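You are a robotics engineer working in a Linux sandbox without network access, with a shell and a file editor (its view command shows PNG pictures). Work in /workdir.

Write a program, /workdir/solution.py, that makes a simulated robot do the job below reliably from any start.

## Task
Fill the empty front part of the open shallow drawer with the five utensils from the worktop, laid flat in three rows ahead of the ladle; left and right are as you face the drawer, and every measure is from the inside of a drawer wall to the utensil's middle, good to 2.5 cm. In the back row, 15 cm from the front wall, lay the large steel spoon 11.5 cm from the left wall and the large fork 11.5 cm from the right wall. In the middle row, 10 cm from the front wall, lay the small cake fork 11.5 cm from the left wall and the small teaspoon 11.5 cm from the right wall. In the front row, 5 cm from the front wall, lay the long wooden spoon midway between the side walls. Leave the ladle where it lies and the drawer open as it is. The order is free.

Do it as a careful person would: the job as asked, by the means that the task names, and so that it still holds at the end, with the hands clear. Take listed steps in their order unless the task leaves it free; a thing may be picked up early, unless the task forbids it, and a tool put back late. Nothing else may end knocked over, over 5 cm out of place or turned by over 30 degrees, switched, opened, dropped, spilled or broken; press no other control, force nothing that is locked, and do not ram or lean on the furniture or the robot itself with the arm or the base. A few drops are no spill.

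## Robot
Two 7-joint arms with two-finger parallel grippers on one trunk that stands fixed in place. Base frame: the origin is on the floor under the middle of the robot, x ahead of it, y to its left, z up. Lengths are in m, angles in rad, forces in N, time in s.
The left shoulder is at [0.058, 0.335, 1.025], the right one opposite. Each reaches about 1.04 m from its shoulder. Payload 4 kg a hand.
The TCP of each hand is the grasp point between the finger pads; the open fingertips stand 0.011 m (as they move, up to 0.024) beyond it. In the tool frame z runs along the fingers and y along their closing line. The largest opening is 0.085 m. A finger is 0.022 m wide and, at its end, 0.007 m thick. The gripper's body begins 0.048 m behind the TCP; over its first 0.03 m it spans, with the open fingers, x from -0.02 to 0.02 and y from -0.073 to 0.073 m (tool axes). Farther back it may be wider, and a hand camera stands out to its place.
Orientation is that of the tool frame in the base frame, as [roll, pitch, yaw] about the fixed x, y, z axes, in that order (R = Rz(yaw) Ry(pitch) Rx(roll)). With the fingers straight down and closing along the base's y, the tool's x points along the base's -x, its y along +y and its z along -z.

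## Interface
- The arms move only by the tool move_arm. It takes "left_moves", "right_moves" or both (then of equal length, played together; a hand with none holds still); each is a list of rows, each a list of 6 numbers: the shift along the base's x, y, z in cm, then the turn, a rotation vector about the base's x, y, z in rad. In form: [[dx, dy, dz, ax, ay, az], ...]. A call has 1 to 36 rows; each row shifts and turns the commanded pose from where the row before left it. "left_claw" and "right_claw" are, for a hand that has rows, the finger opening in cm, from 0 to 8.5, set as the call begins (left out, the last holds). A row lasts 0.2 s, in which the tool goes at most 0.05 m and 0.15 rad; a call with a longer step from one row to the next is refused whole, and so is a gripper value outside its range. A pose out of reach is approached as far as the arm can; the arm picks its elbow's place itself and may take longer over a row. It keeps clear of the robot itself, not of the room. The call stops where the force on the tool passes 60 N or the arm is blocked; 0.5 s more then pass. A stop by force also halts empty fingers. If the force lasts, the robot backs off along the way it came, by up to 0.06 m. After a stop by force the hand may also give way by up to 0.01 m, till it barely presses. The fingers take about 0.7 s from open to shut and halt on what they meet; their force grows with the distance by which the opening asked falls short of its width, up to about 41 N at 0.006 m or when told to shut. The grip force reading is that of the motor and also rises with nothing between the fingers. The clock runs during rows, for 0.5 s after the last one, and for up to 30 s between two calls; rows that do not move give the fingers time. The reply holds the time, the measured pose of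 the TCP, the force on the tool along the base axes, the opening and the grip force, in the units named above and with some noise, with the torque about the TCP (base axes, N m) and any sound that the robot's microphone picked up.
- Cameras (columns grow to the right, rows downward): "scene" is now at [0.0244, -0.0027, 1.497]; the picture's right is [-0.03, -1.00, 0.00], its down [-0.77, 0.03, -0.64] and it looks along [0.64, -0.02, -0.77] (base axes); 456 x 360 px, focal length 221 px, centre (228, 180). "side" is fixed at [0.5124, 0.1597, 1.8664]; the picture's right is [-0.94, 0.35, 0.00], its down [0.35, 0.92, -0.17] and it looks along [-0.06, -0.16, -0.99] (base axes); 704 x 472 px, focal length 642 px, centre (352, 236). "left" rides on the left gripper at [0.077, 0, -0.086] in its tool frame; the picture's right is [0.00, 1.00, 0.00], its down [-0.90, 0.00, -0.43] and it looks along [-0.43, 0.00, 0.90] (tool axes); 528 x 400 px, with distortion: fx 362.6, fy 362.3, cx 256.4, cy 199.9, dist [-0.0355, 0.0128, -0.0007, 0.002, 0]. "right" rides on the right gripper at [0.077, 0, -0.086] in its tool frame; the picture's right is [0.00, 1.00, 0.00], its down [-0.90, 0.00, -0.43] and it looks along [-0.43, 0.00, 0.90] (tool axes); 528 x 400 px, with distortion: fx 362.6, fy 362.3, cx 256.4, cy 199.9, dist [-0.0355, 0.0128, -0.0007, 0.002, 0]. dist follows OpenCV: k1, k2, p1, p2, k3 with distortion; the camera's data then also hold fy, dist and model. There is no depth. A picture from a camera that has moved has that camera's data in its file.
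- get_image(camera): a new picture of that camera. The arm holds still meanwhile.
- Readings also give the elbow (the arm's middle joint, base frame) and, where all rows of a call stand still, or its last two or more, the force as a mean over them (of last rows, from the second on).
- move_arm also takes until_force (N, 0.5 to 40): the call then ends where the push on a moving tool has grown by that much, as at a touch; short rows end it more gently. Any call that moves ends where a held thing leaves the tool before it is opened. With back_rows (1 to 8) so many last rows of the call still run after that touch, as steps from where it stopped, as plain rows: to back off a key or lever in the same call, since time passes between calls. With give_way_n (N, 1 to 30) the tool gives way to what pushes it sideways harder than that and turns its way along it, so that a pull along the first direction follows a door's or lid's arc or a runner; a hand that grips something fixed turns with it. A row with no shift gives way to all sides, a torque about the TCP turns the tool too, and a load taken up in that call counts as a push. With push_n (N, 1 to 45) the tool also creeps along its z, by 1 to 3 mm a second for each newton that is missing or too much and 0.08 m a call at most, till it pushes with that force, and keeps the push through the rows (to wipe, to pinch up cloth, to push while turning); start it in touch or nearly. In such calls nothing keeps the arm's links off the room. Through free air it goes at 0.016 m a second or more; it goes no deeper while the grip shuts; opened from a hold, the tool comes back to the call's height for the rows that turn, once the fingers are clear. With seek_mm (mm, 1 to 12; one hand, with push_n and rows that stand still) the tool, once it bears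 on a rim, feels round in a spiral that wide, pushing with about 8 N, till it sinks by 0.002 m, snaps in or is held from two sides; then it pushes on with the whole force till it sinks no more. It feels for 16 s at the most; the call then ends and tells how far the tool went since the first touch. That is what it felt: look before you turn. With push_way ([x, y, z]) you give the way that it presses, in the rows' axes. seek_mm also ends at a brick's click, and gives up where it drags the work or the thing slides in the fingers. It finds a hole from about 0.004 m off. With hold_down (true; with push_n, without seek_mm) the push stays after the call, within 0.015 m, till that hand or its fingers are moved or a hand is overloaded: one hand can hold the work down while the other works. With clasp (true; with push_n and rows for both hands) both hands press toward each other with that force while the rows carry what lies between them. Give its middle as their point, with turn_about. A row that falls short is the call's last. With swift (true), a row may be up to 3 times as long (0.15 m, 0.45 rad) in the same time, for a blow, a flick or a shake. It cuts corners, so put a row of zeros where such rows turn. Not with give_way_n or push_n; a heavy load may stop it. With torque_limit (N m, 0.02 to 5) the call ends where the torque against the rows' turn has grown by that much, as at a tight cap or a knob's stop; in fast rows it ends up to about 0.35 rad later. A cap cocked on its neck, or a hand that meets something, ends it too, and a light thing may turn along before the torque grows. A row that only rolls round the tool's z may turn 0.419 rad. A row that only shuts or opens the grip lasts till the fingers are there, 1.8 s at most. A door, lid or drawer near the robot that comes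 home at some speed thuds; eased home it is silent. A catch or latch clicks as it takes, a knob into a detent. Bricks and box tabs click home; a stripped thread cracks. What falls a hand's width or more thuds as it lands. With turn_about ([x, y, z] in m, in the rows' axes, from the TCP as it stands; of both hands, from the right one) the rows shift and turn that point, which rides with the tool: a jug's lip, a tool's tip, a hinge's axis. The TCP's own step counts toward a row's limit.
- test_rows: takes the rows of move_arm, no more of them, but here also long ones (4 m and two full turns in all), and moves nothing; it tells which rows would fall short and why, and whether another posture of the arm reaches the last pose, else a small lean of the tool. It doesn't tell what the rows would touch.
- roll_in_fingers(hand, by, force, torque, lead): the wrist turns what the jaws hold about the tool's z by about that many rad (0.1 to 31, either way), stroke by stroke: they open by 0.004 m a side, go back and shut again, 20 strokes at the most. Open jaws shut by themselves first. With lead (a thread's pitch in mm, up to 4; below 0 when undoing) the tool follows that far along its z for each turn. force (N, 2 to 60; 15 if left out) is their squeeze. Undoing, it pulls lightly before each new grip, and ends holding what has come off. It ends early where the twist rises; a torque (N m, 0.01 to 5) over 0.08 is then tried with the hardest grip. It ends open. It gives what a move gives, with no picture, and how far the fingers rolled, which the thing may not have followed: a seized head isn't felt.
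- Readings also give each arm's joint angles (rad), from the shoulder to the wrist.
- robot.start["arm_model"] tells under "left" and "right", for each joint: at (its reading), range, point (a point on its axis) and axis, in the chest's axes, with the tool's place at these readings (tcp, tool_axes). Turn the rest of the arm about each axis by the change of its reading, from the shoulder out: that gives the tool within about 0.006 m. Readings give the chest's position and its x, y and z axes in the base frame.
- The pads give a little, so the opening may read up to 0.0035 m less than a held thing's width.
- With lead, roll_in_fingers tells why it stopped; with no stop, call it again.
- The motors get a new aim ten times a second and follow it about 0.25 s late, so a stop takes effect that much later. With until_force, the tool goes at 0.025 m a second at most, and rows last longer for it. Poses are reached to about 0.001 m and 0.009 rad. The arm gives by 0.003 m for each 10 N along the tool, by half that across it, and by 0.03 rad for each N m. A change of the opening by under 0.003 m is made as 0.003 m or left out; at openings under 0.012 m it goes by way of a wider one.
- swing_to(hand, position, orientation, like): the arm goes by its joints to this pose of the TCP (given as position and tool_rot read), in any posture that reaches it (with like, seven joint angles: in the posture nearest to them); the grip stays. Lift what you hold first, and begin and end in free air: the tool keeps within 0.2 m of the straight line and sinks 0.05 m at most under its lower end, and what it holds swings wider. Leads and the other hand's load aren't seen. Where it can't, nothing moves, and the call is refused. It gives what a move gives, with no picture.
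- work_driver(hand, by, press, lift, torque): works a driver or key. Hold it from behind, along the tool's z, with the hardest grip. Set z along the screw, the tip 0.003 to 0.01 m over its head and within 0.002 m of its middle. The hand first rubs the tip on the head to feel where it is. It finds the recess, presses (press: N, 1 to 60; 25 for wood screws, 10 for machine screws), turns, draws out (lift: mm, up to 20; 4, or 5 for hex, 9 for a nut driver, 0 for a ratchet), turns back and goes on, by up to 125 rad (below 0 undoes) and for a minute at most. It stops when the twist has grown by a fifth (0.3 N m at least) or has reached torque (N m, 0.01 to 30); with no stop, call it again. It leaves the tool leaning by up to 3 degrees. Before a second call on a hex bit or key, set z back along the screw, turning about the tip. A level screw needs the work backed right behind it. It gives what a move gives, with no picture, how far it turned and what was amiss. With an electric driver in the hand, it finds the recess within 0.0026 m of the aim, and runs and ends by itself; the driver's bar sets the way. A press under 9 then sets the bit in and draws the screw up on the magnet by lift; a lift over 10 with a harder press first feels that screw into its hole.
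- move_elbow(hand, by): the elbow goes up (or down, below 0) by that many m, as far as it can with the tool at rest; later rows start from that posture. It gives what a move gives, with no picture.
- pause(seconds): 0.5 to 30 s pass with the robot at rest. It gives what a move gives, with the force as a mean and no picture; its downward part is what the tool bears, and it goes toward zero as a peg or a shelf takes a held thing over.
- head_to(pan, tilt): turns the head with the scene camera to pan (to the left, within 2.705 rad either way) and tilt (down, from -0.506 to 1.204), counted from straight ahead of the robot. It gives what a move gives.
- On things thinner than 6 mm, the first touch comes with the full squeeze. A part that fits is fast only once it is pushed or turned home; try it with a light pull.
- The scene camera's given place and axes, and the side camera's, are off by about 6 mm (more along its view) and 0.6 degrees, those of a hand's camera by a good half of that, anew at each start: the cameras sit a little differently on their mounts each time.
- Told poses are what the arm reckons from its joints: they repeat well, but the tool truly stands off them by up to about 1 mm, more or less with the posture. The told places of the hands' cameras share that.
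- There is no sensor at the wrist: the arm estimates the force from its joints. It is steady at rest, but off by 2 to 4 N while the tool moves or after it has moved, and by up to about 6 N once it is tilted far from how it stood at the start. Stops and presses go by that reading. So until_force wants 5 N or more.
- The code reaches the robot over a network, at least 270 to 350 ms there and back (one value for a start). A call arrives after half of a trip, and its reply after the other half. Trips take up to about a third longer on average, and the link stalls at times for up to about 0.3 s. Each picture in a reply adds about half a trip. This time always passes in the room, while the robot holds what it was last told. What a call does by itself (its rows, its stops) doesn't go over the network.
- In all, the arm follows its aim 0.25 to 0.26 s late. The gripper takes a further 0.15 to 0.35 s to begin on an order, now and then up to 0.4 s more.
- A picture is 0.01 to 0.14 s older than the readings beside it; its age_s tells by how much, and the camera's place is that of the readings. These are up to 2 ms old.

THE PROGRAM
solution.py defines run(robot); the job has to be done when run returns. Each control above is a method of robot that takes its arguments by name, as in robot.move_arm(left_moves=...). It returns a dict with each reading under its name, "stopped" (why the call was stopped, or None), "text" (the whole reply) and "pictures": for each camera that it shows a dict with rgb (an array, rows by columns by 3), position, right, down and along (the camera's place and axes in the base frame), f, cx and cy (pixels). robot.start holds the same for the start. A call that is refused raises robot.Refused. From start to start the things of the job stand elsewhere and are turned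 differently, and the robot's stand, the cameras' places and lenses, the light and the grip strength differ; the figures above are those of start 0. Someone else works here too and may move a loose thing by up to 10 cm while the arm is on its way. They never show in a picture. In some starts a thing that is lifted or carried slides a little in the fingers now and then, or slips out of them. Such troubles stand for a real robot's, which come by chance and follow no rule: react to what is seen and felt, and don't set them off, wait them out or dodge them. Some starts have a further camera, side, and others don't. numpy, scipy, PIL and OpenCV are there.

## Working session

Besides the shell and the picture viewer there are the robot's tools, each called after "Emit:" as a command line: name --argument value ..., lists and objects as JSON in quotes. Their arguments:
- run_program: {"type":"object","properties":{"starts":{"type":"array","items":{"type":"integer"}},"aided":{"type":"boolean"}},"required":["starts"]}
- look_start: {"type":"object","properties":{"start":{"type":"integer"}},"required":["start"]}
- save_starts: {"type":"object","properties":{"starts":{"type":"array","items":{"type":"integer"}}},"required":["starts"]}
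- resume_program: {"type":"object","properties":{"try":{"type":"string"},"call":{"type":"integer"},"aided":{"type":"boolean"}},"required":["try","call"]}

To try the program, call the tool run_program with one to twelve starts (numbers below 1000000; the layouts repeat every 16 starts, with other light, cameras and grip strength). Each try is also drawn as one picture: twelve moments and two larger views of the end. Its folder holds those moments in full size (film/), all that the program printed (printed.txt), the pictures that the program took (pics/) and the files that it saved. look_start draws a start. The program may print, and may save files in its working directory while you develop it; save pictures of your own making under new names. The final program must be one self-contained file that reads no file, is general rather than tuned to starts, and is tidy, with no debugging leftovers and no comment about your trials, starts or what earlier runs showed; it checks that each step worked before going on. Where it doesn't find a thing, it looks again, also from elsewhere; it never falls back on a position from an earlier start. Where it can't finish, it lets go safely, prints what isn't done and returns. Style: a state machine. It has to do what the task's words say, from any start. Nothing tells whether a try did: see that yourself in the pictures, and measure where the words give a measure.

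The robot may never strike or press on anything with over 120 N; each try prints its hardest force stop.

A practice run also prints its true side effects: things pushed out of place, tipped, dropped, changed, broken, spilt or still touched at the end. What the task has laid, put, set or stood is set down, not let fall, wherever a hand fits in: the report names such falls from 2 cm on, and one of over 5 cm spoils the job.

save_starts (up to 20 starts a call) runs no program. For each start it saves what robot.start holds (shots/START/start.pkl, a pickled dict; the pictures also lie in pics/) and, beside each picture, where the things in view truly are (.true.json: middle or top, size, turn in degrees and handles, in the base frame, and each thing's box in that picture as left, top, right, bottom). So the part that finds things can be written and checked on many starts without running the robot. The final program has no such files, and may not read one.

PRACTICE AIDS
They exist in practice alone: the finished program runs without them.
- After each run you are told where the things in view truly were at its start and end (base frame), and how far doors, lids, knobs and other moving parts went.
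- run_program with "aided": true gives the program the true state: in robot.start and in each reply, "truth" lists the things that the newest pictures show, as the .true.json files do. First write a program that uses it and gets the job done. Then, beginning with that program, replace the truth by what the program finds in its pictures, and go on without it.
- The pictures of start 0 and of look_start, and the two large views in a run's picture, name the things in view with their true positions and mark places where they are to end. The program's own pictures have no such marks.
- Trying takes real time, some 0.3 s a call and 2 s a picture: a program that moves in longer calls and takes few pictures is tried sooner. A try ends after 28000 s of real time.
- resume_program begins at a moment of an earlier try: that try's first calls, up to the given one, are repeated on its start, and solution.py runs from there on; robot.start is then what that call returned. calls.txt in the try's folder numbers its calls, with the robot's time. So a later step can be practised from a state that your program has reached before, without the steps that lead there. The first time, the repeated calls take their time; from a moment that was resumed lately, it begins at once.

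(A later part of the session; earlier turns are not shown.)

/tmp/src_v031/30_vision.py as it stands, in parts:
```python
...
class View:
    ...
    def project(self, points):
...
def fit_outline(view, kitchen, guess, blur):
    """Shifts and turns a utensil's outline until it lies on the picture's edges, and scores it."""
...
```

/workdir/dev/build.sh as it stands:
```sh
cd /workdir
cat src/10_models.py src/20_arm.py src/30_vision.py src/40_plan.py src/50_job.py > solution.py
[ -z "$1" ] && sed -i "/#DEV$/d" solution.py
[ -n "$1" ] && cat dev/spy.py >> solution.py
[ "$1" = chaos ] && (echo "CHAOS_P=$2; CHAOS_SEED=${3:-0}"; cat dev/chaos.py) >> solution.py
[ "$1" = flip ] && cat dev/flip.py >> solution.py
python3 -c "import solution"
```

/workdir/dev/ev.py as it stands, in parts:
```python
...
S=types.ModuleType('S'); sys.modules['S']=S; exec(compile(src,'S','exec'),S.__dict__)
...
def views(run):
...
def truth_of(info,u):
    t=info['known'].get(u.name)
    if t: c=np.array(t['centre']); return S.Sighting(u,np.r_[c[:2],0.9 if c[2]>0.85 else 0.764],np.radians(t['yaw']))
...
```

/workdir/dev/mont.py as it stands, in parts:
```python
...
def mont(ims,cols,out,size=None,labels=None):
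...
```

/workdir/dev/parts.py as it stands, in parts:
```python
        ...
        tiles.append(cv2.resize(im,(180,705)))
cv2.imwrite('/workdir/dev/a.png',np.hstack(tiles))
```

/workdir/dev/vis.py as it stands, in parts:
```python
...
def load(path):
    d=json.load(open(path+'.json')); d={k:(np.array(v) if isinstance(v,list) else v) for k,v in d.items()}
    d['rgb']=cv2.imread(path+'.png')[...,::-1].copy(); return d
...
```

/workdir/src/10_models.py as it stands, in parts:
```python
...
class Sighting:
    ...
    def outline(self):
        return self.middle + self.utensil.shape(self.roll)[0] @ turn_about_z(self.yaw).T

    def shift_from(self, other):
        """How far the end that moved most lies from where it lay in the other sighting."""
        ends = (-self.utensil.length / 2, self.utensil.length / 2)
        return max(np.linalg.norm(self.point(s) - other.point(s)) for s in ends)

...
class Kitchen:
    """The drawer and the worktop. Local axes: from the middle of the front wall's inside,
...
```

```bash
cd /workdir && cat dev/spy.py && cat dev/summ.py && cat dev/trace.py && ls runs/031_start406 runs/031_start410 && ls runs/031_start406/pics | wc -l
```

```text
# ======== development wrapper
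import pickle, time as _time
LOG=[]; SPY=None; TRACE=[]; NOTES=[]
class Spy:
    def __init__(s,r): s.r=r; s.start=r.start; s.Refused=r.Refused; s.truth={}; s.now=[]; s.tag=''; s.t=0; s.last={k:v for k,v in r.start.items() if k not in('pictures','text','truth')}; s.note(r.start)
    def note(s,rep):
        if rep.get('truth') is not None: s.now=rep['truth']
        for t in rep.get('truth') or []: s.truth[t['name']]=t
    def keep(s,k,rep):
        s.t=rep['time']; s.last={k:v for k,v in rep.items() if k not in('pictures','text','truth')}
        if rep['stopped'] and 'as much as was asked' not in rep['stopped']: NOTES.append(f"   stop {rep['time']} {rep['stopped'][:90]}")
        TRACE.append((s.tag,k,s.last)); return rep
    def move_arm(s,**k): return s.keep(k,s.r.move_arm(**k))
    def swing_to(s,**k): NOTES.append('   swing '+k['hand']); return s.keep({k['hand']+'_moves':[]},s.r.swing_to(**k))
    def head_to(s,**k): return s.r.head_to(**k)
    def get_image(s,camera):
        rep=s.r.get_image(camera=camera); s.note(rep)
        p=dict(rep['pictures'][camera]); p['png']=cv2.imencode('.png',p.pop('rgb'))[1]
        LOG.append((s.tag,camera,p,dict(s.last,truth=rep.get('truth'),known=dict(s.truth),kitchen=vars(JOB.kitchen) if JOB.kitchen else None)))
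        return rep
def _tell(s):
    t=SPY.truth.get(s.utensil.name); K=JOB.kitchen; u,v,_=K.to_local(s.middle)*1000
    e=''
    if t: c=np.array(t['centre']); e=f" e{s.shift_from(Sighting(s.utensil,np.r_[c[:2],s.middle[2]],np.radians(t['yaw'])))*1000:.0f}"+(f" t{t['tilt']}" if t['tilt'] else '')
    return ("" if s.is_whole() else "~")+f"{s.utensil.name[:4]}({u:.0f},{v:.0f},{np.degrees(s.yaw):.0f}) {s.score:.2f}{e}"+('' if not s.roll else ' down' if s.is_flat() else ' side')
_find=find_utensils
def find_utensils(v,k,up):
    F=_find(v,k,up); NOTES.append(f'      pic {len(LOG)-1}: '+'; '.join(map(_tell,F))); return F
_creep=drawer_creep
def drawer_creep(v,k):
    c=_creep(v,k); t=SPY.truth.get('pan unit drawer'); NOTES.append(f'      creep {c*1000:.1f} total {JOB.creep*1000:.1f}'); return c
_follow=follow_utensil
def follow_utensil(v,k,s):
    f=_follow(v,k,s); NOTES.append(f'      near {len(LOG)-1}: '+(_tell(f) if f else 'None')); return f
def _wrap(name):
    f=getattr(Job,name)
    def g(self):
        SPY.tag=name+':'+(self.utensil.name if self.utensil else '')
        try: return f(self)
        finally:
            a,p=self.arm,self.plan; x=''
            if name=='grip': x=f' {a.name} s={p.distance} open={p.opening:.3f} w={a.opening:.4f} pick={np.degrees(p.pick[3:]).round()} place={np.degrees(p.place[3:]).round()} cost={p.cost:.1f} dz={(a.pose[2]-p.pick[2])*1000:.0f}'+('' if self.kitchen.in_drawer(p.goal) else ' STAGE')
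            if name=='feel': x=' h='+str(np.round(np.array(getattr(self,'HEIGHTS',[]))*1000,1))+' t'+str(SPY.truth.get(self.utensil.name,{}).get('tilt'))
            if name in('carry','turn_over'): x=f' w={a.opening:.4f}'
            if name in('find_drawer','recover','inspect','reset_drawer') and self.kitchen: x=' '+str(np.round(list(vars(self.kitchen).values()),4).tolist())
            if name!='choose': NOTES.append(f'{SPY.t:6.1f} {SPY.tag}'+x)
    setattr(Job,name,g)
for _s in State: _wrap(_s.name.lower())
def run(robot):
    global SPY,JOB
    SPY=Spy(robot); JOB=Job(SPY)
    try: JOB.run()
    finally:
        pickle.dump(LOG,open('log.pkl','wb')); pickle.dump(TRACE,open('trace.pkl','wb')); open('notes.txt','w').write('\n'.join(NOTES)+'\n')
import sys,re,glob,collections
for r in sorted(glob.glob(f'/workdir/runs/{sys.argv[1]}_*')):
    N=open(r+'/notes.txt').read().split('\n'); out=[]
    for i,l in enumerate(N):
        m=re.match(r'\s*([\d.]+) (\w+):(.*)',l)
        if 'chaos' in l and not m: out.append('\n  DROP'+l.split('[')[1].replace(' 0.',' .').rstrip(']')+':')
        elif 'left the tool' in l: out.append('slip')
        elif l.startswith('   stop'): out.append('STOP')
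        elif m:
            st,nm=m[2],m[3][:4]
            if st in('recover','search','slide','check'):
                pic=next((x for x in N[i-1::-1] if x.startswith('      pic')),''); s=re.search(r'(?<!~)'+nm+r'(\(.*?\)) ([\d.]+)( e\d+)?( t\d+)?',pic)
                out.append({'recover':'R','search':'S','slide':'SLIDE','check':'ok'}[st]+('' if st=='slide' else ' '+nm+((s[1]+(s[4] or '') if st!='check' else '') if s else '?')))
            if st=='feel': out.append('FEEL '+nm+' '+l.split('h=[')[1].split()[0]+' '+l.split()[-1])
            if st=='turn_over': out.append('TURN '+l.split('w=')[1])
            if st=='reset_drawer': out.append('RESET')
            if st=='grip':
                w=re.search(r'open=([\d.]+) w=([\d.]+)',l)
                if abs(float(w[1])-float(w[2]))<0.003: out.append('MISS '+nm)
                elif 'STAGE' in l and nm!='wood': out.append('stage '+nm)
        elif 'near' in l and 'None' in l: out.append('nearNone')
    print(r.split('/')[-1],' '.join(out))
import pickle,sys,numpy as np
T=pickle.load(open(f'/workdir/runs/{sys.argv[1]}/trace.pkl','rb')); a,b=map(float,sys.argv[2:4])
for tag,k,r in T:
    if a<=r['time']<=b:
        h='left' if 'left_moves' in k else 'right'
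        print(r['time'],tag,h[0],len(k[h+'_moves']),'claw',k.get(h+'_claw') and round(k[h+'_claw'],2),'uf' if k.get('until_force') else '',r[h+'_position'],'F',r[h+'_contact_force'],'w',r[h+'_gripper_width'],r[h+'_grasp_force'],(r['stopped'] or '')[:int(sys.argv[4]) if len(sys.argv)>4 else 60])
runs/031_start406:
calls.txt
film
film.png
pics
printed.txt
solution.py

runs/031_start410:
calls.txt
film
film.png
pics
printed.txt
solution.py
684
```

View /workdir/runs/031_start406/film.png

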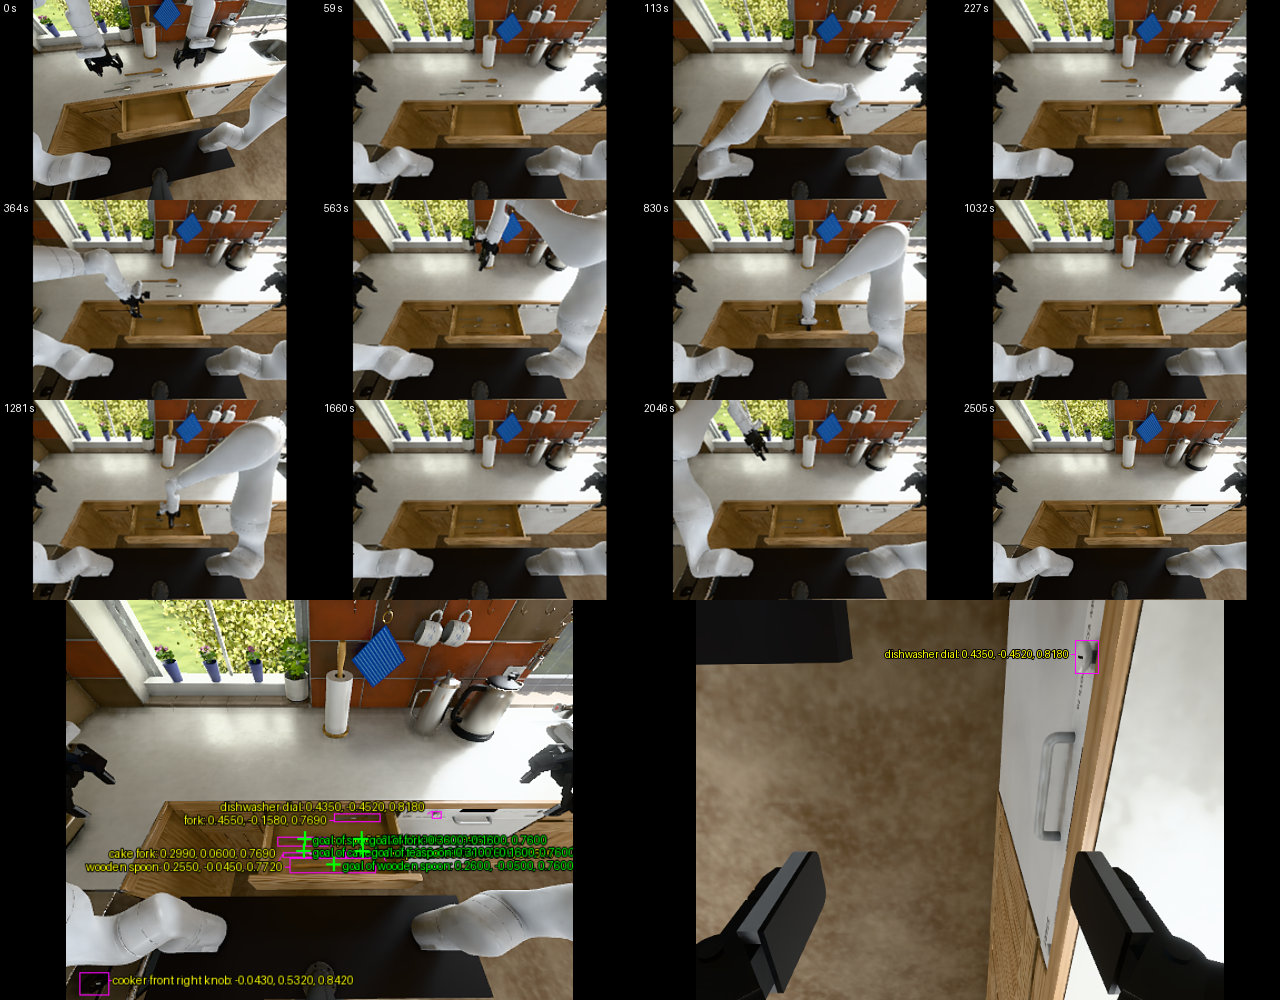

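```bash
cd /workdir && cp solution.py /tmp/solution_v031.py && sh dev/build.sh spy && grep -c . runs/031_start406/calls.txt && head -5 runs/031_start406/calls.txt | cut -c1-200
```

```text
947
1 4.3 s move_arm
2 8.7 s move_arm
3 14.4 s swing_to
4 15.8 s head_to
5 16.2 s get_image
```

Emit:
run_program --starts '[406,409,410]' --aided true

```text
start 406: the program ran to its end; ended at 369 s after 179 calls; force stops 0; side effects: none; picture: runs/032_start406/film.png
truly, at the start (base frame, m): spoon middle [0.498, 0.2, 0.905], turned -90.0 degrees; pan unit drawer top [0.443, -0.048, 0.764], turned -90.0 degrees; fork middle [0.56, 0.134, 0.905], turned -90.0 degrees; cake fork middle [0.48, -0.122, 0.905], turned -90.0 degrees; teaspoon middle [0.579, -0.113, 0.905], turned -90.0 degrees; wooden spoon middle [0.63, 0.002, 0.908], turned -90.0 degrees; dishwasher power button middle [0.444, -0.353, 0.818], slid to -0.0 (shut 0.0, open 0.004); utensil drawer middle [0.4, -0.048, 0.784], slid to 0.26 (shut 0.0, open 0.384); dishwasher dial middle [0.435, -0.452, 0.818], turned to 0.0 degrees (shut 0.0, open 120.0)
truly, at the end (base frame, m): spoon middle [0.359, 0.064, 0.769], turned -91.0 degrees; pan unit drawer top [0.443, -0.048, 0.764], turned -90.0 degrees; fork middle [0.357, -0.16, 0.769], turned -90.0 degrees; cake fork middle [0.305, 0.061, 0.769], turned -89.0 degrees; teaspoon middle [0.308, -0.161, 0.769], turned -90.0 degrees; wooden spoon middle [0.26, -0.049, 0.772], turned -90.0 degrees; dishwasher dial middle [0.435, -0.452, 0.818], turned to 0.0 degrees (shut 0.0, open 120.0); cooker front right knob middle [-0.043, 0.532, 0.842], turned to 180.0 degrees (shut 180.0, open 0.0)
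truly, parts that move: dishwasher power button slides from 0 (shut) to 4 (open) mm: -0 at the start, -0 to -0 on the way, -0 at the end; utensil drawer slides from 0 (shut) to 384 (open) mm: 260 at the start, 260 to 260 on the way, 260 at the end; dishwasher dial turns from 0 (shut) to 120 (open) degrees: 0 at the start, 0 to 0 on the way, 0 at the end; cooker front right knob turns from 180 (shut) to 0 (open) degrees: 180 at the start, 180 to 180 on the way, 180 at the end; foil drawer slides from 0 (shut) to 384 (open) mm: 0 at the start, 0 to 0 on the way, 0 at the end
GRIP: the utensil slipped out of the fingers
GRIP: the utensil slipped out of the fingers
RECOVER: stopped in row 1 (right hand): the held thing left the tool; the commanded pose is now the measured one
All five utensils are laid.

start 409: the program ran to its end; ended at 287 s after 142 calls; force stops 0; side effects: none; picture: runs/032_start409/film.png
truly, at the start (base frame, m): spoon middle [0.513, 0.224, 0.905], turned -90.0 degrees; pan unit drawer top [0.443, 0.001, 0.764], turned -90.0 degrees; fork middle [0.561, 0.261, 0.905], turned -90.0 degrees; cake fork middle [0.508, -0.095, 0.905], turned -90.0 degrees; teaspoon middle [0.581, -0.049, 0.905], turned -90.0 degrees; wooden spoon middle [0.648, -0.019, 0.908], turned -90.0 degrees; ladle middle [0.443, 0.06, 0.801], turned -90.0 degrees; utensil drawer middle [0.4, 0.001, 0.784], slid to 0.26 (shut 0.0, open 0.384); dishwasher dial middle [0.435, -0.402, 0.818], turned to 0.0 degrees (shut 0.0, open 120.0); kitchen roll middle [0.85, -0.03, 1.026], turned -90.0 degrees; kitchen roll stand middle [0.85, -0.03, 1.072], turned -90.0 degrees
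truly, at the end (base frame, m): spoon middle [0.356, 0.115, 0.769], turned -91.0 degrees; pan unit drawer top [0.443, 0.001, 0.764], turned -90.0 degrees; fork middle [0.355, -0.11, 0.769], turned -91.0 degrees; cake fork middle [0.306, 0.11, 0.769], turned -90.0 degrees; teaspoon middle [0.307, -0.111, 0.769], turned -92.0 degrees; wooden spoon middle [0.258, 0.002, 0.772], turned -91.0 degrees; dishwasher dial middle [0.435, -0.402, 0.818], turned to 0.0 degrees (shut 0.0, open 120.0); cooker oven dial middle [0.072, 0.582, 0.842], turned to -0.0 degrees (shut 0.0, open 260.0); cooker front right knob middle [-0.043, 0.582, 0.842], turned to 180.0 degrees (shut 180.0, open 0.0)
truly, parts that move: utensil drawer slides from 0 (shut) to 384 (open) mm: 260 at the start, 260 to 260 on the way, 260 at the end; dishwasher dial turns from 0 (shut) to 120 (open) degrees: 0 at the start, 0 to 0 on the way, 0 at the end; cooker oven dial turns from 0 (shut) to 260 (open) degrees: -0 at the start, -0 to -0 on the way, -0 at the end; cooker front right knob turns from 180 (shut) to 0 (open) degrees: 180 at the start, 180 to 180 on the way, 180 at the end; foil drawer slides from 0 (shut) to 384 (open) mm: 0 at the start, 0 to 0 on the way, 0 at the end; dishwasher power button slides from 0 (shut) to 4 (open) mm: -0 at the start, -0 to -0 on the way, -0 at the end
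All five utensils are laid.

start 410: the program ran to its end; ended at 307 s after 153 calls; force stops 0; side effects: none; picture: runs/032_start410/film.png
truly, at the start (base frame, m): spoon middle [0.587, 0.12, 0.905], turned -90.0 degrees; pan unit drawer top [0.543, 0.001, 0.764], turned -90.0 degrees; fork middle [0.673, 0.094, 0.905], turned -90.0 degrees; cake fork middle [0.602, -0.164, 0.905], turned -90.0 degrees; teaspoon middle [0.671, -0.176, 0.905], turned -90.0 degrees; wooden spoon middle [0.748, -0.053, 0.908], turned -90.0 degrees; utensil drawer middle [0.5, 0.001, 0.784], slid to 0.26 (shut 0.0, open 0.384); dishwasher power button middle [0.544, -0.303, 0.818], slid to -0.0 (shut 0.0, open 0.004)
truly, at the end (base frame, m): spoon middle [0.457, 0.111, 0.769], turned -91.0 degrees; pan unit drawer top [0.543, 0.001, 0.764], turned -90.0 degrees; fork middle [0.456, -0.11, 0.769], turned -91.0 degrees; cake fork middle [0.408, 0.112, 0.769], turned -90.0 degrees; teaspoon middle [0.406, -0.111, 0.769], turned -91.0 degrees; wooden spoon middle [0.357, 0.005, 0.772], turned -91.0 degrees; cooker oven dial middle [0.172, 0.582, 0.842], turned to -0.0 degrees (shut 0.0, open 260.0); cooker front right knob middle [0.057, 0.582, 0.842], turned to 180.0 degrees (shut 180.0, open 0.0); dishwasher dial middle [0.535, -0.402, 0.818], turned to 0.0 degrees (shut 0.0, open 120.0)
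truly, parts that move: utensil drawer slides from 0 (shut) to 384 (open) mm: 260 at the start, 260 to 260 on the way, 260 at the end; dishwasher power button slides from 0 (shut) to 4 (open) mm: -0 at the start, -0 to -0 on the way, -0 at the end; cooker oven dial turns from 0 (shut) to 260 (open) degrees: -0 at the start, -0 to -0 on the way, -0 at the end; cooker front right knob turns from 180 (shut) to 0 (open) degrees: 180 at the start, 180 to 180 on the way, 180 at the end; dishwasher dial turns from 0 (shut) to 120 (open) degrees: 0 at the start, 0 to 0 on the way, 0 at the end; foil drawer slides from 0 (shut) to 384 (open) mm: 0 at the start, 0 to 0 on the way, 0 at the end
The spoon is not where it was seen.
The spoon is not where it was seen.
The spoon is not where it was seen.
The spoon is not where it was seen.
All five utensils are laid.
```

```bash
cd /workdir && head -40 runs/032_start410/notes.txt | cut -c1-230; ls runs/031_start409/pics | head -8; ls runs/031_start409/pics | wc -l; cat runs/031_start409/pics/$(ls runs/031_start409/pics | grep json | sed -n 10p); ls dev
```

```text
      pic 4: spoo(281,120,-89) 0.68 e4
      pic 4: spoo(280,119,-90) 0.72 e3; fork(367,94,-90) 0.63 e3
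      pic 4: ~cake(295,-152,-90) 0.44 e11
      pic 4: ~wood(440,-48,-90) 0.73 e3; teas(364,-171,-90) 0.63 e3; cake(295,-162,-90) 0.63 e2
  32.2 find_drawer: [0.3073, 0.0013, -0.0094, 0.7621, 0.8981, 0.2227]
      pic 5: wood(440,-50,-90) 0.75 e2; teas(364,-173,-90) 0.69 e1; ~cake(362,90,-90) 0.50 e261
  43.0 survey:
      pic 6: spoo(279,120,-90) 0.71 e2; fork(366,94,-90) 0.62 e3
      near 7: None
  57.6 approach:spoon
      pic 8: spoo(279,119,-90) 0.71 e2; fork(366,94,-90) 0.61 e3
      near 9: None
  66.1 approach:spoon
      pic 10: spoo(279,120,-90) 0.68 e2; fork(366,94,-90) 0.60 e2
      near 11: None
  74.6 approach:spoon
      pic 12: spoo(280,120,-90) 0.66 e2; fork(366,94,-90) 0.61 e3
      near 13: None
  83.1 approach:spoon
      pic 14: spoo(279,120,-90) 0.66 e2; fork(367,94,-90) 0.64 e3
      near 15: ~spoo(279,123,-91) 0.50 e2
  91.4 approach:spoon
 100.1 grip:spoon left s=0.063 open=0.056 w=0.0374 pick=[-91.   0.   0.] place=[-91.   8.   0.] cost=1.6 dz=29
 104.9 carry:spoon w=0.0374
 112.8 set_down:spoon
      pic 16: spoo(150,108,-90) 0.76 e4
 117.0 check:spoon
      pic 17: spoo(150,107,-91) 0.81 e4; fork(366,94,-90) 0.63 e3
      near 18: ~fork(365,96,-90) 0.48 e0
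 125.7 approach:fork
 133.9 grip:fork left s=0.06 open=0.042 w=0.0242 pick=[-90.   0.   8.] place=[-91.   8.   8.] cost=0.6 dz=29
 138.6 carry:fork w=0.0242
 146.5 set_down:fork
      pic 19: fork(151,-112,-91) 0.67 e3; spoo(151,-22,91) 0.39 e324
 150.2 check:fork
      pic 20: ~wood(440,-48,-90) 0.78 e3; teas(364,-172,-89) 0.65 e3; fork(147,-109,-90) 0.64 e4; cake(295,-161,-90) 0.64 e2
      near 21: ~cake(296,-162,-90) 0.63 e1
 164.9 approach:cake fork
 172.6 grip:cake fork right s=0.047 open=0.036 w=0.0183 pick=[90.  0.  0.] place=[89.  0.  0.] cost=-0.2 dz=31
 177.4 carry:cake fork w=0.0183
000_left.json
000_left.png
000_right.json
000_right.png
000_scene.json
000_scene.png
000_side.json
000_side.png
108
{"position": [0.5784, -0.032, 1.242], "right": [1.0, -0.0027, -0.0018], "down": [-0.0026, -0.9955, 0.0952], "along": [-0.002, -0.0952, -0.9954], "f": 362.6, "cx": 256.4, "cy": 199.9, "fy": 362.3, "dist": [-0.0355, 0.0128, -0.0007, 0.002, 0], "model": "radial", "age_s": 0.02}a.png
aided_job.py
avg.py
avgshape.py
b.png
build.sh
build_aided.sh
cachefits.py
caltest.py
cands.pkl
chaos.py
common.py
cov.pkl
creeptest.py
data.py
dettest.py
ed.py
elbow.py
endpics.py
ev.py
evalfind.py
evalfollow.py
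evalk.py
evalscene.py
evcmp.py
facedown.py
feats.pkl
feats.py
feeltest.py
find.pkl
fits
flip.py
leantest.py
lines.py
logm.py
logs.py
m_left0.png
m_left1.png
m_right0.png
m_right1.png
m_scene0.png
m_scene1.png
m_side0.png
m_side1.png
mkcands.py
mont.py
near.pkl
neartest.py
parts.py
plantest.py
resume_patch.py
resume_relay.py
resume_run.py
roll.pkl
rolltest.py
scan.py
section.py
showk.py
showworst.py
sidetest.py
sidetest2.py
slidetest.py
slips.py
spy.py
summ.py
t1.py
t2.py
t3.py
trace.py
truth.py
truth_vision.py
tune.py
v2.py
variants.py
vis.py
vlib.py
worst.pkl
```

```bash
cd /workdir && cat dev/evalfollow.py dev/logs.py dev/mont.py dev/neartest.py | head -90
```

```text
from data import *
rng=np.random.default_rng(0); E=[];Fs=[];W=[]
for name,v,K,T in pictures(shots=False,wide=False):
    tag=name.split('/')[2]
    if not tag.startswith('approach'): continue
    u=[u for u in UTENSILS if u.name==tag.split(':')[1]][0]; ts=T[u]
    if np.linalg.norm((ts.middle-v.tcp)[:2])>0.08: continue
    g=replace(ts,middle=ts.middle+np.r_[rng.normal(0,0.002,2),0],yaw=ts.yaw+rng.normal(0,0.01))
    f=follow_utensil(v,K,g)
    if f is None: print('none',name); continue
    d=(f.point(u.grips[0][0])-ts.point(u.grips[0][0]))@turn_about_z(ts.yaw)*1000
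    E.append((UTENSILS.index(u),*d[:2],np.degrees(wrap(f.yaw-ts.yaw)),f.score)); W.append((f.score,name,v,f))
    for k in range(3):
        a=rng.uniform(0,6.3); r=rng.uniform(0.015,0.05)
        f=follow_utensil(v,K,replace(ts,middle=ts.middle+r*heading(a),yaw=ts.yaw+rng.normal(0,0.05)))
        if f and f.shift_from(ts)>0.008: Fs.append(f.score)
E=np.array(E)
for u in range(5):
    e=E[E[:,0]==u,1:]; print(u,len(e),e.mean(0).round(1),e.std(0).round(1),np.abs(e).max(0).round(1),np.sort(e[:,3])[:4].round(2))
print(np.sort(Fs)[::-1][:12].round(2),len(Fs))
W.sort(key=lambda w:w[0])
mont([draw(v,f.outline()) for _,_,v,f in W[:6]],3,'a.png',labels=[f'{s:.2f} {n}' for s,n,_,_ in W[:6]])
import pickle,cv2,numpy as np
def load_log(d):
    L=pickle.load(open(f'/workdir/runs/{d}/log.pkl','rb')); out=[]
    for tag,cam,p,r in L:
        p=dict(p); p['rgb']=cv2.imdecode(p.pop('png'),1); out.append((tag,cam,p,r))
    return out
import cv2,sys,numpy as np
def mont(ims,cols,out,size=None,labels=None):
    if size: ims=[cv2.resize(i,size,interpolation=cv2.INTER_AREA if size[0]<i.shape[1] else cv2.INTER_CUBIC) for i in ims]
    h=max(i.shape[0] for i in ims); w=max(i.shape[1] for i in ims)
    rows=(len(ims)+cols-1)//cols; M=np.zeros((rows*h,cols*w,3),np.uint8)
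    for k,i in enumerate(ims):
        if i.ndim==2: i=np.dstack([i]*3)
        i=np.ascontiguousarray(i).copy()
        if labels: cv2.putText(i,str(labels[k]),(4,16),0,0.5,(255,255,0),1)
        M[k//cols*h:k//cols*h+i.shape[0],k%cols*w:k%cols*w+i.shape[1]]=i
    cv2.imwrite(out,M[...,::-1])
if __name__=='__main__':
    out,cols,scale=sys.argv[1],int(sys.argv[2]),float(sys.argv[3])
    ims=[cv2.imread(f)[...,::-1] for f in sys.argv[4:]]
    ims=[cv2.resize(i,None,fx=scale,fy=scale,interpolation=cv2.INTER_AREA if scale<1 else cv2.INTER_CUBIC) for i in ims]
    mont(ims,cols,out,labels=[f.split('/')[-1][:-4] for f in sys.argv[4:]])
import sys,glob,os,pickle,numpy as np,types
sys.path.insert(0,'/workdir/dev')
from ev import *
from multiprocessing import Pool
from dataclasses import replace
ns=dict(S.__dict__); t=open('/tmp/src_v025/30_vision.py').read(); exec(t[t.index('def scored('):t.index('def find_utensils')].replace('not sighting.roll','sighting.is_flat()'),ns); old=ns['scored']
def work(f):
    run=os.path.basename(f)[:-4]; V=views(run); out=[]; rng=np.random.default_rng(0)
    for i,tag,cam,v,info in V:
        if cam=='scene' or v.opening>0.08 or not tag.startswith('approach'): continue
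        K=S.Kitchen(**info['kitchen']); u=next(u for u in S.UTENSILS if u.name==tag.split(':')[1]); t=truth_of(info,u); tilt=info['known'][u.name]['tilt']
        if 30<tilt<165: continue
        t=replace(t,middle=np.r_[t.middle[:2],K.floor if K.in_drawer(t.middle) else K.top],roll=np.pi*(tilt>90))
        far=S.fit_outline(V[i-1][3],K,t,1.0); fo=old(V[i-1][3],K,far,1.0).score; g=S.fit_outline(v,K,far,2.8)
        if g.shift_from(t)>0.01: continue
        row=[(fo,far.score),(old(v,K,g,2.8).score,g.score)]
        for k in range(10):
            a=rng.uniform(0,2*np.pi) if k>3 else t.yaw+np.pi*(k%2)+rng.normal()*0.1; d=rng.uniform(0.02,0.1) if k>3 else rng.uniform(.02,.05)
            b=S.fit_outline(v,K,replace(far,middle=far.middle+d*S.heading(a)),2.8); row.append((old(v,K,b,2.8).score,b.score))
        out.append((u.name,tilt>90,np.array(row))); v.edge_maps.clear()
    return out
if __name__=='__main__':
    with Pool(2) as P: R=sum(P.map(work,sorted(glob.glob('/workdir/dev/fits/*.pkl')),1),[])
    pickle.dump(R,open('/workdir/dev/near.pkl','wb'))
    X=np.array([r[2] for r in R]); print(len(X))
    for j,lab in enumerate(('old','new')):
        for f,cap in((.75,.45),(.8,.45),(.8,.5),(.85,.5),(.75,.55),(.7,.6)):
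            thr=np.minimum(f*X[:,0,j],cap); print(lab,f,cap,'true ok %.3f'%np.mean(X[:,1,j]>thr),'lengthwise accepted %.3f'%np.mean(X[:,2:6,j]>thr[:,None]),'random accepted %.3f'%np.mean(X[:,6:,j]>thr[:,None]))
```

```bash
cd /workdir && cat dev/ev.py | head -50; cat > dev/n410.py <<'E'
import sys; sys.path.insert(0,'/workdir/dev')
from ev import *
from mont import mont
from dataclasses import replace
V=views('032_start410'); ims=[]
for i,tag,cam,v,info in V:
    if i in (6,7,18):
        K=S.Kitchen(**info['kitchen']); u=next(u for u in S.UTENSILS if u.name==tag.split(':')[1]); t=truth_of(info,u)
        t=replace(t,middle=np.r_[t.middle[:2],K.top])
        f=S.fit_outline(v,K,t,2.8 if i!=6 else 1.0); print(i,f.score,f.shift_from(t),f.visible.mean())
        im=v.rgb.copy(); ims.append(im.copy())
        for p,vis in zip(v.project(f.outline()),f.visible): cv2.circle(im,tuple(np.int32(p)),1,(0,255,0) if vis else (255,0,0),-1)
        ims.append(im)
mont(ims,2,'dev/a.png')
E
python3 dev/n410.py
```

```text
"""replays logged pictures through the current vision"""
import sys,pickle,glob,types,numpy as np,cv2
sys.path.insert(0,'/workdir')
import importlib.util
src=''.join(open('/workdir/src/'+f).read() for f in('10_models.py','20_arm.py','30_vision.py','40_plan.py','50_job.py'))
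S=types.ModuleType('S'); sys.modules['S']=S; exec(compile(src,'S','exec'),S.__dict__)
cv2.setNumThreads(1)
class FA:
    def __init__(s,n): s.name=n; s.camera_shift=np.zeros(3)
    def read(s,r):
        s.axes=S.Rotation.from_euler('xyz',r[s.name+'_tool_rot']).as_matrix(); s.pose=np.r_[r[s.name+'_position'],0,0,0]; s.opening=r[s.name+'_gripper_width']
def views(run):
    L=pickle.load(open(f'/workdir/runs/{run}/log.pkl','rb')); arms={n:FA(n) for n in('left','right')}; out=[]
    for i,(tag,cam,p,info) in enumerate(L):
        p=dict(p); p['rgb']=cv2.imdecode(p.pop('png'),1)
        if cam in arms: arms[cam].read(info); v=S.View(p,arms[cam])
        else: v=S.View(p)
        out.append((i,tag,cam,v,info))
    for n,a in arms.items(): S.calibrate_camera(a,[o[3] for o in out if o[2]==n][:2])
    return out
def truth_of(info,u):
    t=info['known'].get(u.name)
    if t: c=np.array(t['centre']); return S.Sighting(u,np.r_[c[:2],0.9 if c[2]>0.85 else 0.764],np.radians(t['yaw']))
def work(run):
    res=[]; V=views(run); K0=next(o[4]['kitchen'] for o in V if o[4]['kitchen'])
    for i,tag,cam,v,info in V:
        if cam=='scene' or v.opening<0.08 or i>75: continue
        K=S.Kitchen(**(info['kitchen'] or K0))
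        for s in S.find_utensils(v,K):
            t=truth_of(info,s.utensil); now=any(x['name']==s.utensil.name for x in info['truth'] or [])
            res.append((run,i,s.utensil.name,s.is_whole(),round(float(s.score),2),round(s.shift_from(t)*1000) if t else 999,K.to_local(s.middle).round(3).tolist(),now))
    return res
if __name__=='__main__':
    from multiprocessing import Pool
    runs=sorted(r.split('/')[-1] for a in sys.argv[2:] for r in glob.glob(f'/workdir/runs/{a}*'))
    with Pool(2) as P: R=sum(P.map(work,runs,1),[])
    pickle.dump(R,open(sys.argv[1],'wb'))
    W=[r for r in R if r[3]]; good=[r for r in W if r[5]<=15]; bad=[r for r in W if r[5]>15]
    print('whole good',len(good),'sure',sum(r[4]>.45 for r in good),'err',np.percentile([r[5] for r in good],[50,90,99]),'bad',len(bad),'partial good/bad',sum(not r[3] and r[5]<=30 for r in R),sum(not r[3] and r[5]>30 for r in R))
    for r in sorted(bad,key=lambda r:-r[4])[:8]: print(r)
6 0.7121956139868222 0.0020374433018178705 1.0
7 0.49665015353487746 0.002000440138002286 0.6952380952380952
18 0.4759194343013763 0.0005554680107136292 0.638095238095238
```

View /workdir/dev/a.png

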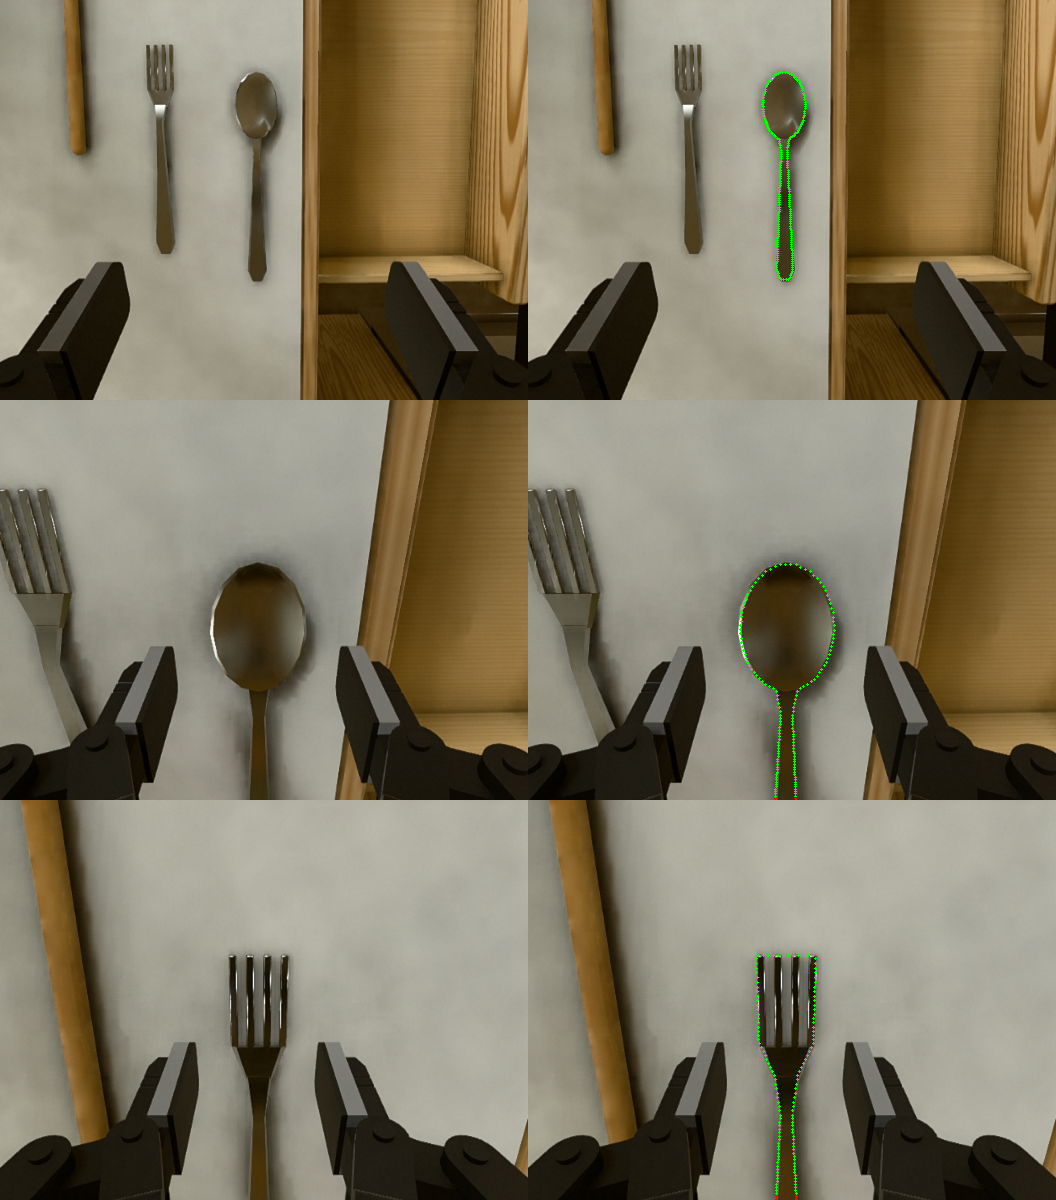

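```bash
cd /workdir && cat runs/031_start409/printed.txt; awk '{printf "%s:%s:%s ", $1,$2,substr($4,1,1)}' runs/031_start409/calls.txt | fold -w 220; echo; ls runs/031_start409/pics | grep png | tr '\n' ' '; python3 - <<'E'
import json,glob
for f in sorted(glob.glob('/workdir/runs/031_start409/pics/*.json'))[4:]:
    d=json.load(open(f)); print(f.split('/')[-1][:-5],[round(x,2) for x in d['position']],end='; ')
E
```

```text
SET_DOWN: the utensil slipped out of the fingers
CARRY: the utensil slipped out of the fingers
GRIP: the utensil slipped out of the fingers
CARRY: the utensil slipped out of the fingers
All five utensils are laid.
1:4.3:m 2:8.7:m 3:10.0:h 4:10.3:g 5:18.0:m 6:18.3:g 7:21.0:m 8:21.3:g 9:25.2:m 10:28.4:m 11:28.6:g 12:31.2:m 13:31.5:g 14:42.6:m 15:42.9:g 16:45.8:m 17:46.1:g 18:52.3:m 19:55.2:m 20:55.5:g 21:60.0:m 22:60.2:g 23:61.4:m 2
4:63.4:m 25:64.4:m 26:67.1:m 27:68.3:m 28:73.5:m 29:76.5:m 30:77.5:m 31:78.5:m 32:79.9:m 33:81.1:m 34:83.0:m 35:85.2:m 36:85.5:g 37:89.6:m 38:89.8:g 39:93.7:m 40:94.0:g 41:95.2:m 42:97.3:m 43:98.3:m 44:99.9:m 45:101.0:m 
46:106.6:m 47:108.9:m 48:111.2:m 49:114.2:m 50:114.5:g 51:118.0:m 52:118.3:g 53:123.6:m 54:127.0:m 55:127.3:g 56:130.2:m 57:130.4:g 58:138.6:m 59:139.6:m 60:141.4:m 61:142.4:m 62:143.4:m 63:144.6:m 64:146.8:m 65:147.8:m 
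66:148.8:m 67:150.8:m 68:156.2:m 69:156.4:g 70:160.5:m 71:160.7:g 72:164.9:m 73:165.2:g 74:166.4:m 75:168.5:m 76:169.5:m 77:171.1:m 78:172.3:m 79:176.7:m 80:179.7:m 81:180.7:m 82:181.6:m 83:183.0:m 84:184.2:m 85:186.2:m 
86:187.8:m 87:188.1:g 88:192.5:m 89:192.7:g 90:196.6:m 91:196.8:g 92:198.0:m 93:200.4:m 94:201.4:m 95:203.2:m 96:204.3:m 97:208.7:m 98:211.7:m 99:212.7:m 100:213.7:m 101:214.9:m 102:216.1:m 103:218.1:m 104:219.7:m 105:21
9.9:g 106:224.7:m 107:225.0:g 108:228.6:m 109:228.9:g 110:230.1:m 111:232.5:m 112:233.4:m 113:235.0:m 114:236.2:m 115:238.4:m 116:241.4:m 117:242.4:m 118:243.4:m 119:244.7:m 120:245.9:m 121:246.9:m 122:248.9:m 123:249.2:
g 124:252.2:m 125:252.5:g 126:256.9:m 127:257.2:g 128:258.4:m 129:260.8:m 130:261.8:m 131:262.8:m 132:264.4:m 133:265.5:m 134:266.2:m 135:267.2:m 136:269.6:m 137:269.9:g 138:273.7:m 139:274.0:g 140:277.4:m 141:277.7:g 14
2:282.2:m 143:282.5:g 144:283.7:m 145:285.9:m 146:286.9:m 147:287.9:m 148:289.4:m 149:290.9:m 150:291.9:m 151:294.3:m 152:294.6:g 153:298.3:m 154:298.6:g 155:301.6:m 156:301.9:g 157:306.2:m 158:306.5:g 159:307.7:m 160:31
0.0:m 161:311.0:m 162:312.0:m 163:313.6:m 164:314.7:m 165:318.0:m 166:320.0:m 167:321.8:m 168:322.1:g 169:324.9:m 170:325.1:g 171:329.4:m 172:329.7:g 173:330.9:m 174:333.2:m 175:334.2:m 176:335.8:m 177:336.9:m 178:340.3:
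m 179:343.4:m 180:344.4:m 181:345.4:m 182:346.8:m 183:347.9:m 184:348.9:m 185:351.1:m 186:351.3:g 187:354.2:m 188:354.5:g 189:358.8:m 190:359.1:g 191:360.3:m 192:362.6:m 193:363.6:m 194:364.6:m 195:366.2:m 196:367.4:m 19
7:371.4:m 198:374.7:m 199:375.6:m 200:376.6:m 201:378.0:m 202:379.2:m 203:381.3:m 204:383.5:m 205:383.8:g 206:386.4:m 207:386.6:g 208:390.4:m 209:394.1:m 210:394.4:g 211:398.4:m 212:398.7:g 213:403.0:m 214:403.2:g 215:40
4.4:m 216:406.8:m 217:407.7:m 218:409.5:m 219:410.7:m 220:412.1:m 221:415.2:m 222:416.2:m 223:417.1:m 224:418.5:m 225:419.7:m 226:421.7:m 227:423.8:m 228:424.1:g 229:426.7:m 230:427.0:g 231:430.7:m 232:434.3:m 233:434.6:
g 234:440.5:m 
000_left.png 000_right.png 000_scene.png 000_side.png 005_scene.png 008_left.png 010_left.png 014_right.png 017_right.png 020_right.png 022_right.png 026_left.png 029_left.png 047_left.png 049_left.png 052_left.png 065_left.png 067_left.png 071_right.png 074_right.png 089_right.png 091_right.png 094_right.png 110_right.png 112_right.png 115_right.png 130_right.png 133_right.png 135_right.png 151_right.png 153_right.png 155_right.png 166_right.png 169_right.png 171_right.png 173_right.png 183_right.png 185_right.png 187_right.png 190_right.png 200_right.png 203_right.png 205_right.png 220_right.png 222_right.png 224_right.png 241_right.png 243_right.png 246_left.png 248_left.png 250_left.png 265_left.png 268_left.png 271_right.png 005_scene [0.02, 0.0, 1.49]; 008_left [0.32, 0.1, 1.19]; 010_left [0.55, 0.14, 1.24]; 014_right [0.32, -0.1, 1.19]; 017_right [0.54, -0.15, 1.24]; 020_right [0.58, -0.03, 1.24]; 022_right [0.57, -0.05, 1.24]; 026_left [0.51, 0.21, 1.24]; 029_left [0.51, 0.07, 1.04]; 047_left [0.34, 0.1, 1.1]; 049_left [0.56, 0.25, 1.24]; 052_left [0.56, 0.12, 1.04]; 065_left [0.31, 0.05, 1.18]; 067_left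 [0.34, 0.08, 1.1]; 071_right [0.31, -0.1, 1.11]; 074_right [0.34, -0.09, 1.1]; 089_right [0.33, -0.09, 1.11]; 091_right [0.51, -0.08, 1.24]; 094_right [0.51, -0.06, 1.04]; 110_right [0.31, 0.13, 1.1]; 112_right [0.58, -0.03, 1.24]; 115_right [0.58, -0.01, 1.04]; 130_right [0.31, -0.1, 1.1]; 133_right [0.62, -0.0, 1.24]; 135_right [0.65, 0.03, 1.04]; 151_right [0.48, -0.1, 1.24]; 153_right [0.48, -0.11, 1.24]; 155_right [0.52, -0.07, 1.04]; 166_right [0.31, -0.04, 1.18]; 169_right [0.5, -0.03, 1.24]; 171_right [0.5, -0.11, 1.24]; 173_right [0.54, -0.07, 1.04]; 183_right [0.31, -0.04, 1.18]; 185_right [0.49, -0.07, 1.24]; 187_right [0.49, -0.11, 1.24]; 190_right [0.53, -0.07, 1.04]; 200_right [0.31, -0.04, 1.18]; 203_right [0.33, -0.03, 1.1]; 205_right [0.32, 0.06, 0.91]; 220_right [0.48, -0.1, 1.24]; 222_right [0.48, -0.1, 1.24]; 224_right [0.52, -0.07, 1.04]; 241_right [0.26, 0.02, 1.1]; 243_right [0.31, -0.04, 1.19]; 246_left [0.31, 0.04, 1.18]; 248_left [0.33, 0.1, 1.1]; 250_left [0.35, -0.04, 0.9]; 265_left [0.33, 0.1, 1.1]; 268_left [0.31, 0.04, 1.18]; 271_right [0.32, -0.04, 1.18]; 
```

```bash
cd /workdir && P=runs/031_start409/pics; python3 dev/mont.py dev/a.png 3 0.8 $P/130_right.png $P/183_right.png $P/187_right.png $P/200_right.png $P/203_right.png $P/241_right.png $P/243_right.png $P/248_left.png $P/268_left.png
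```

```text
(no output)
```

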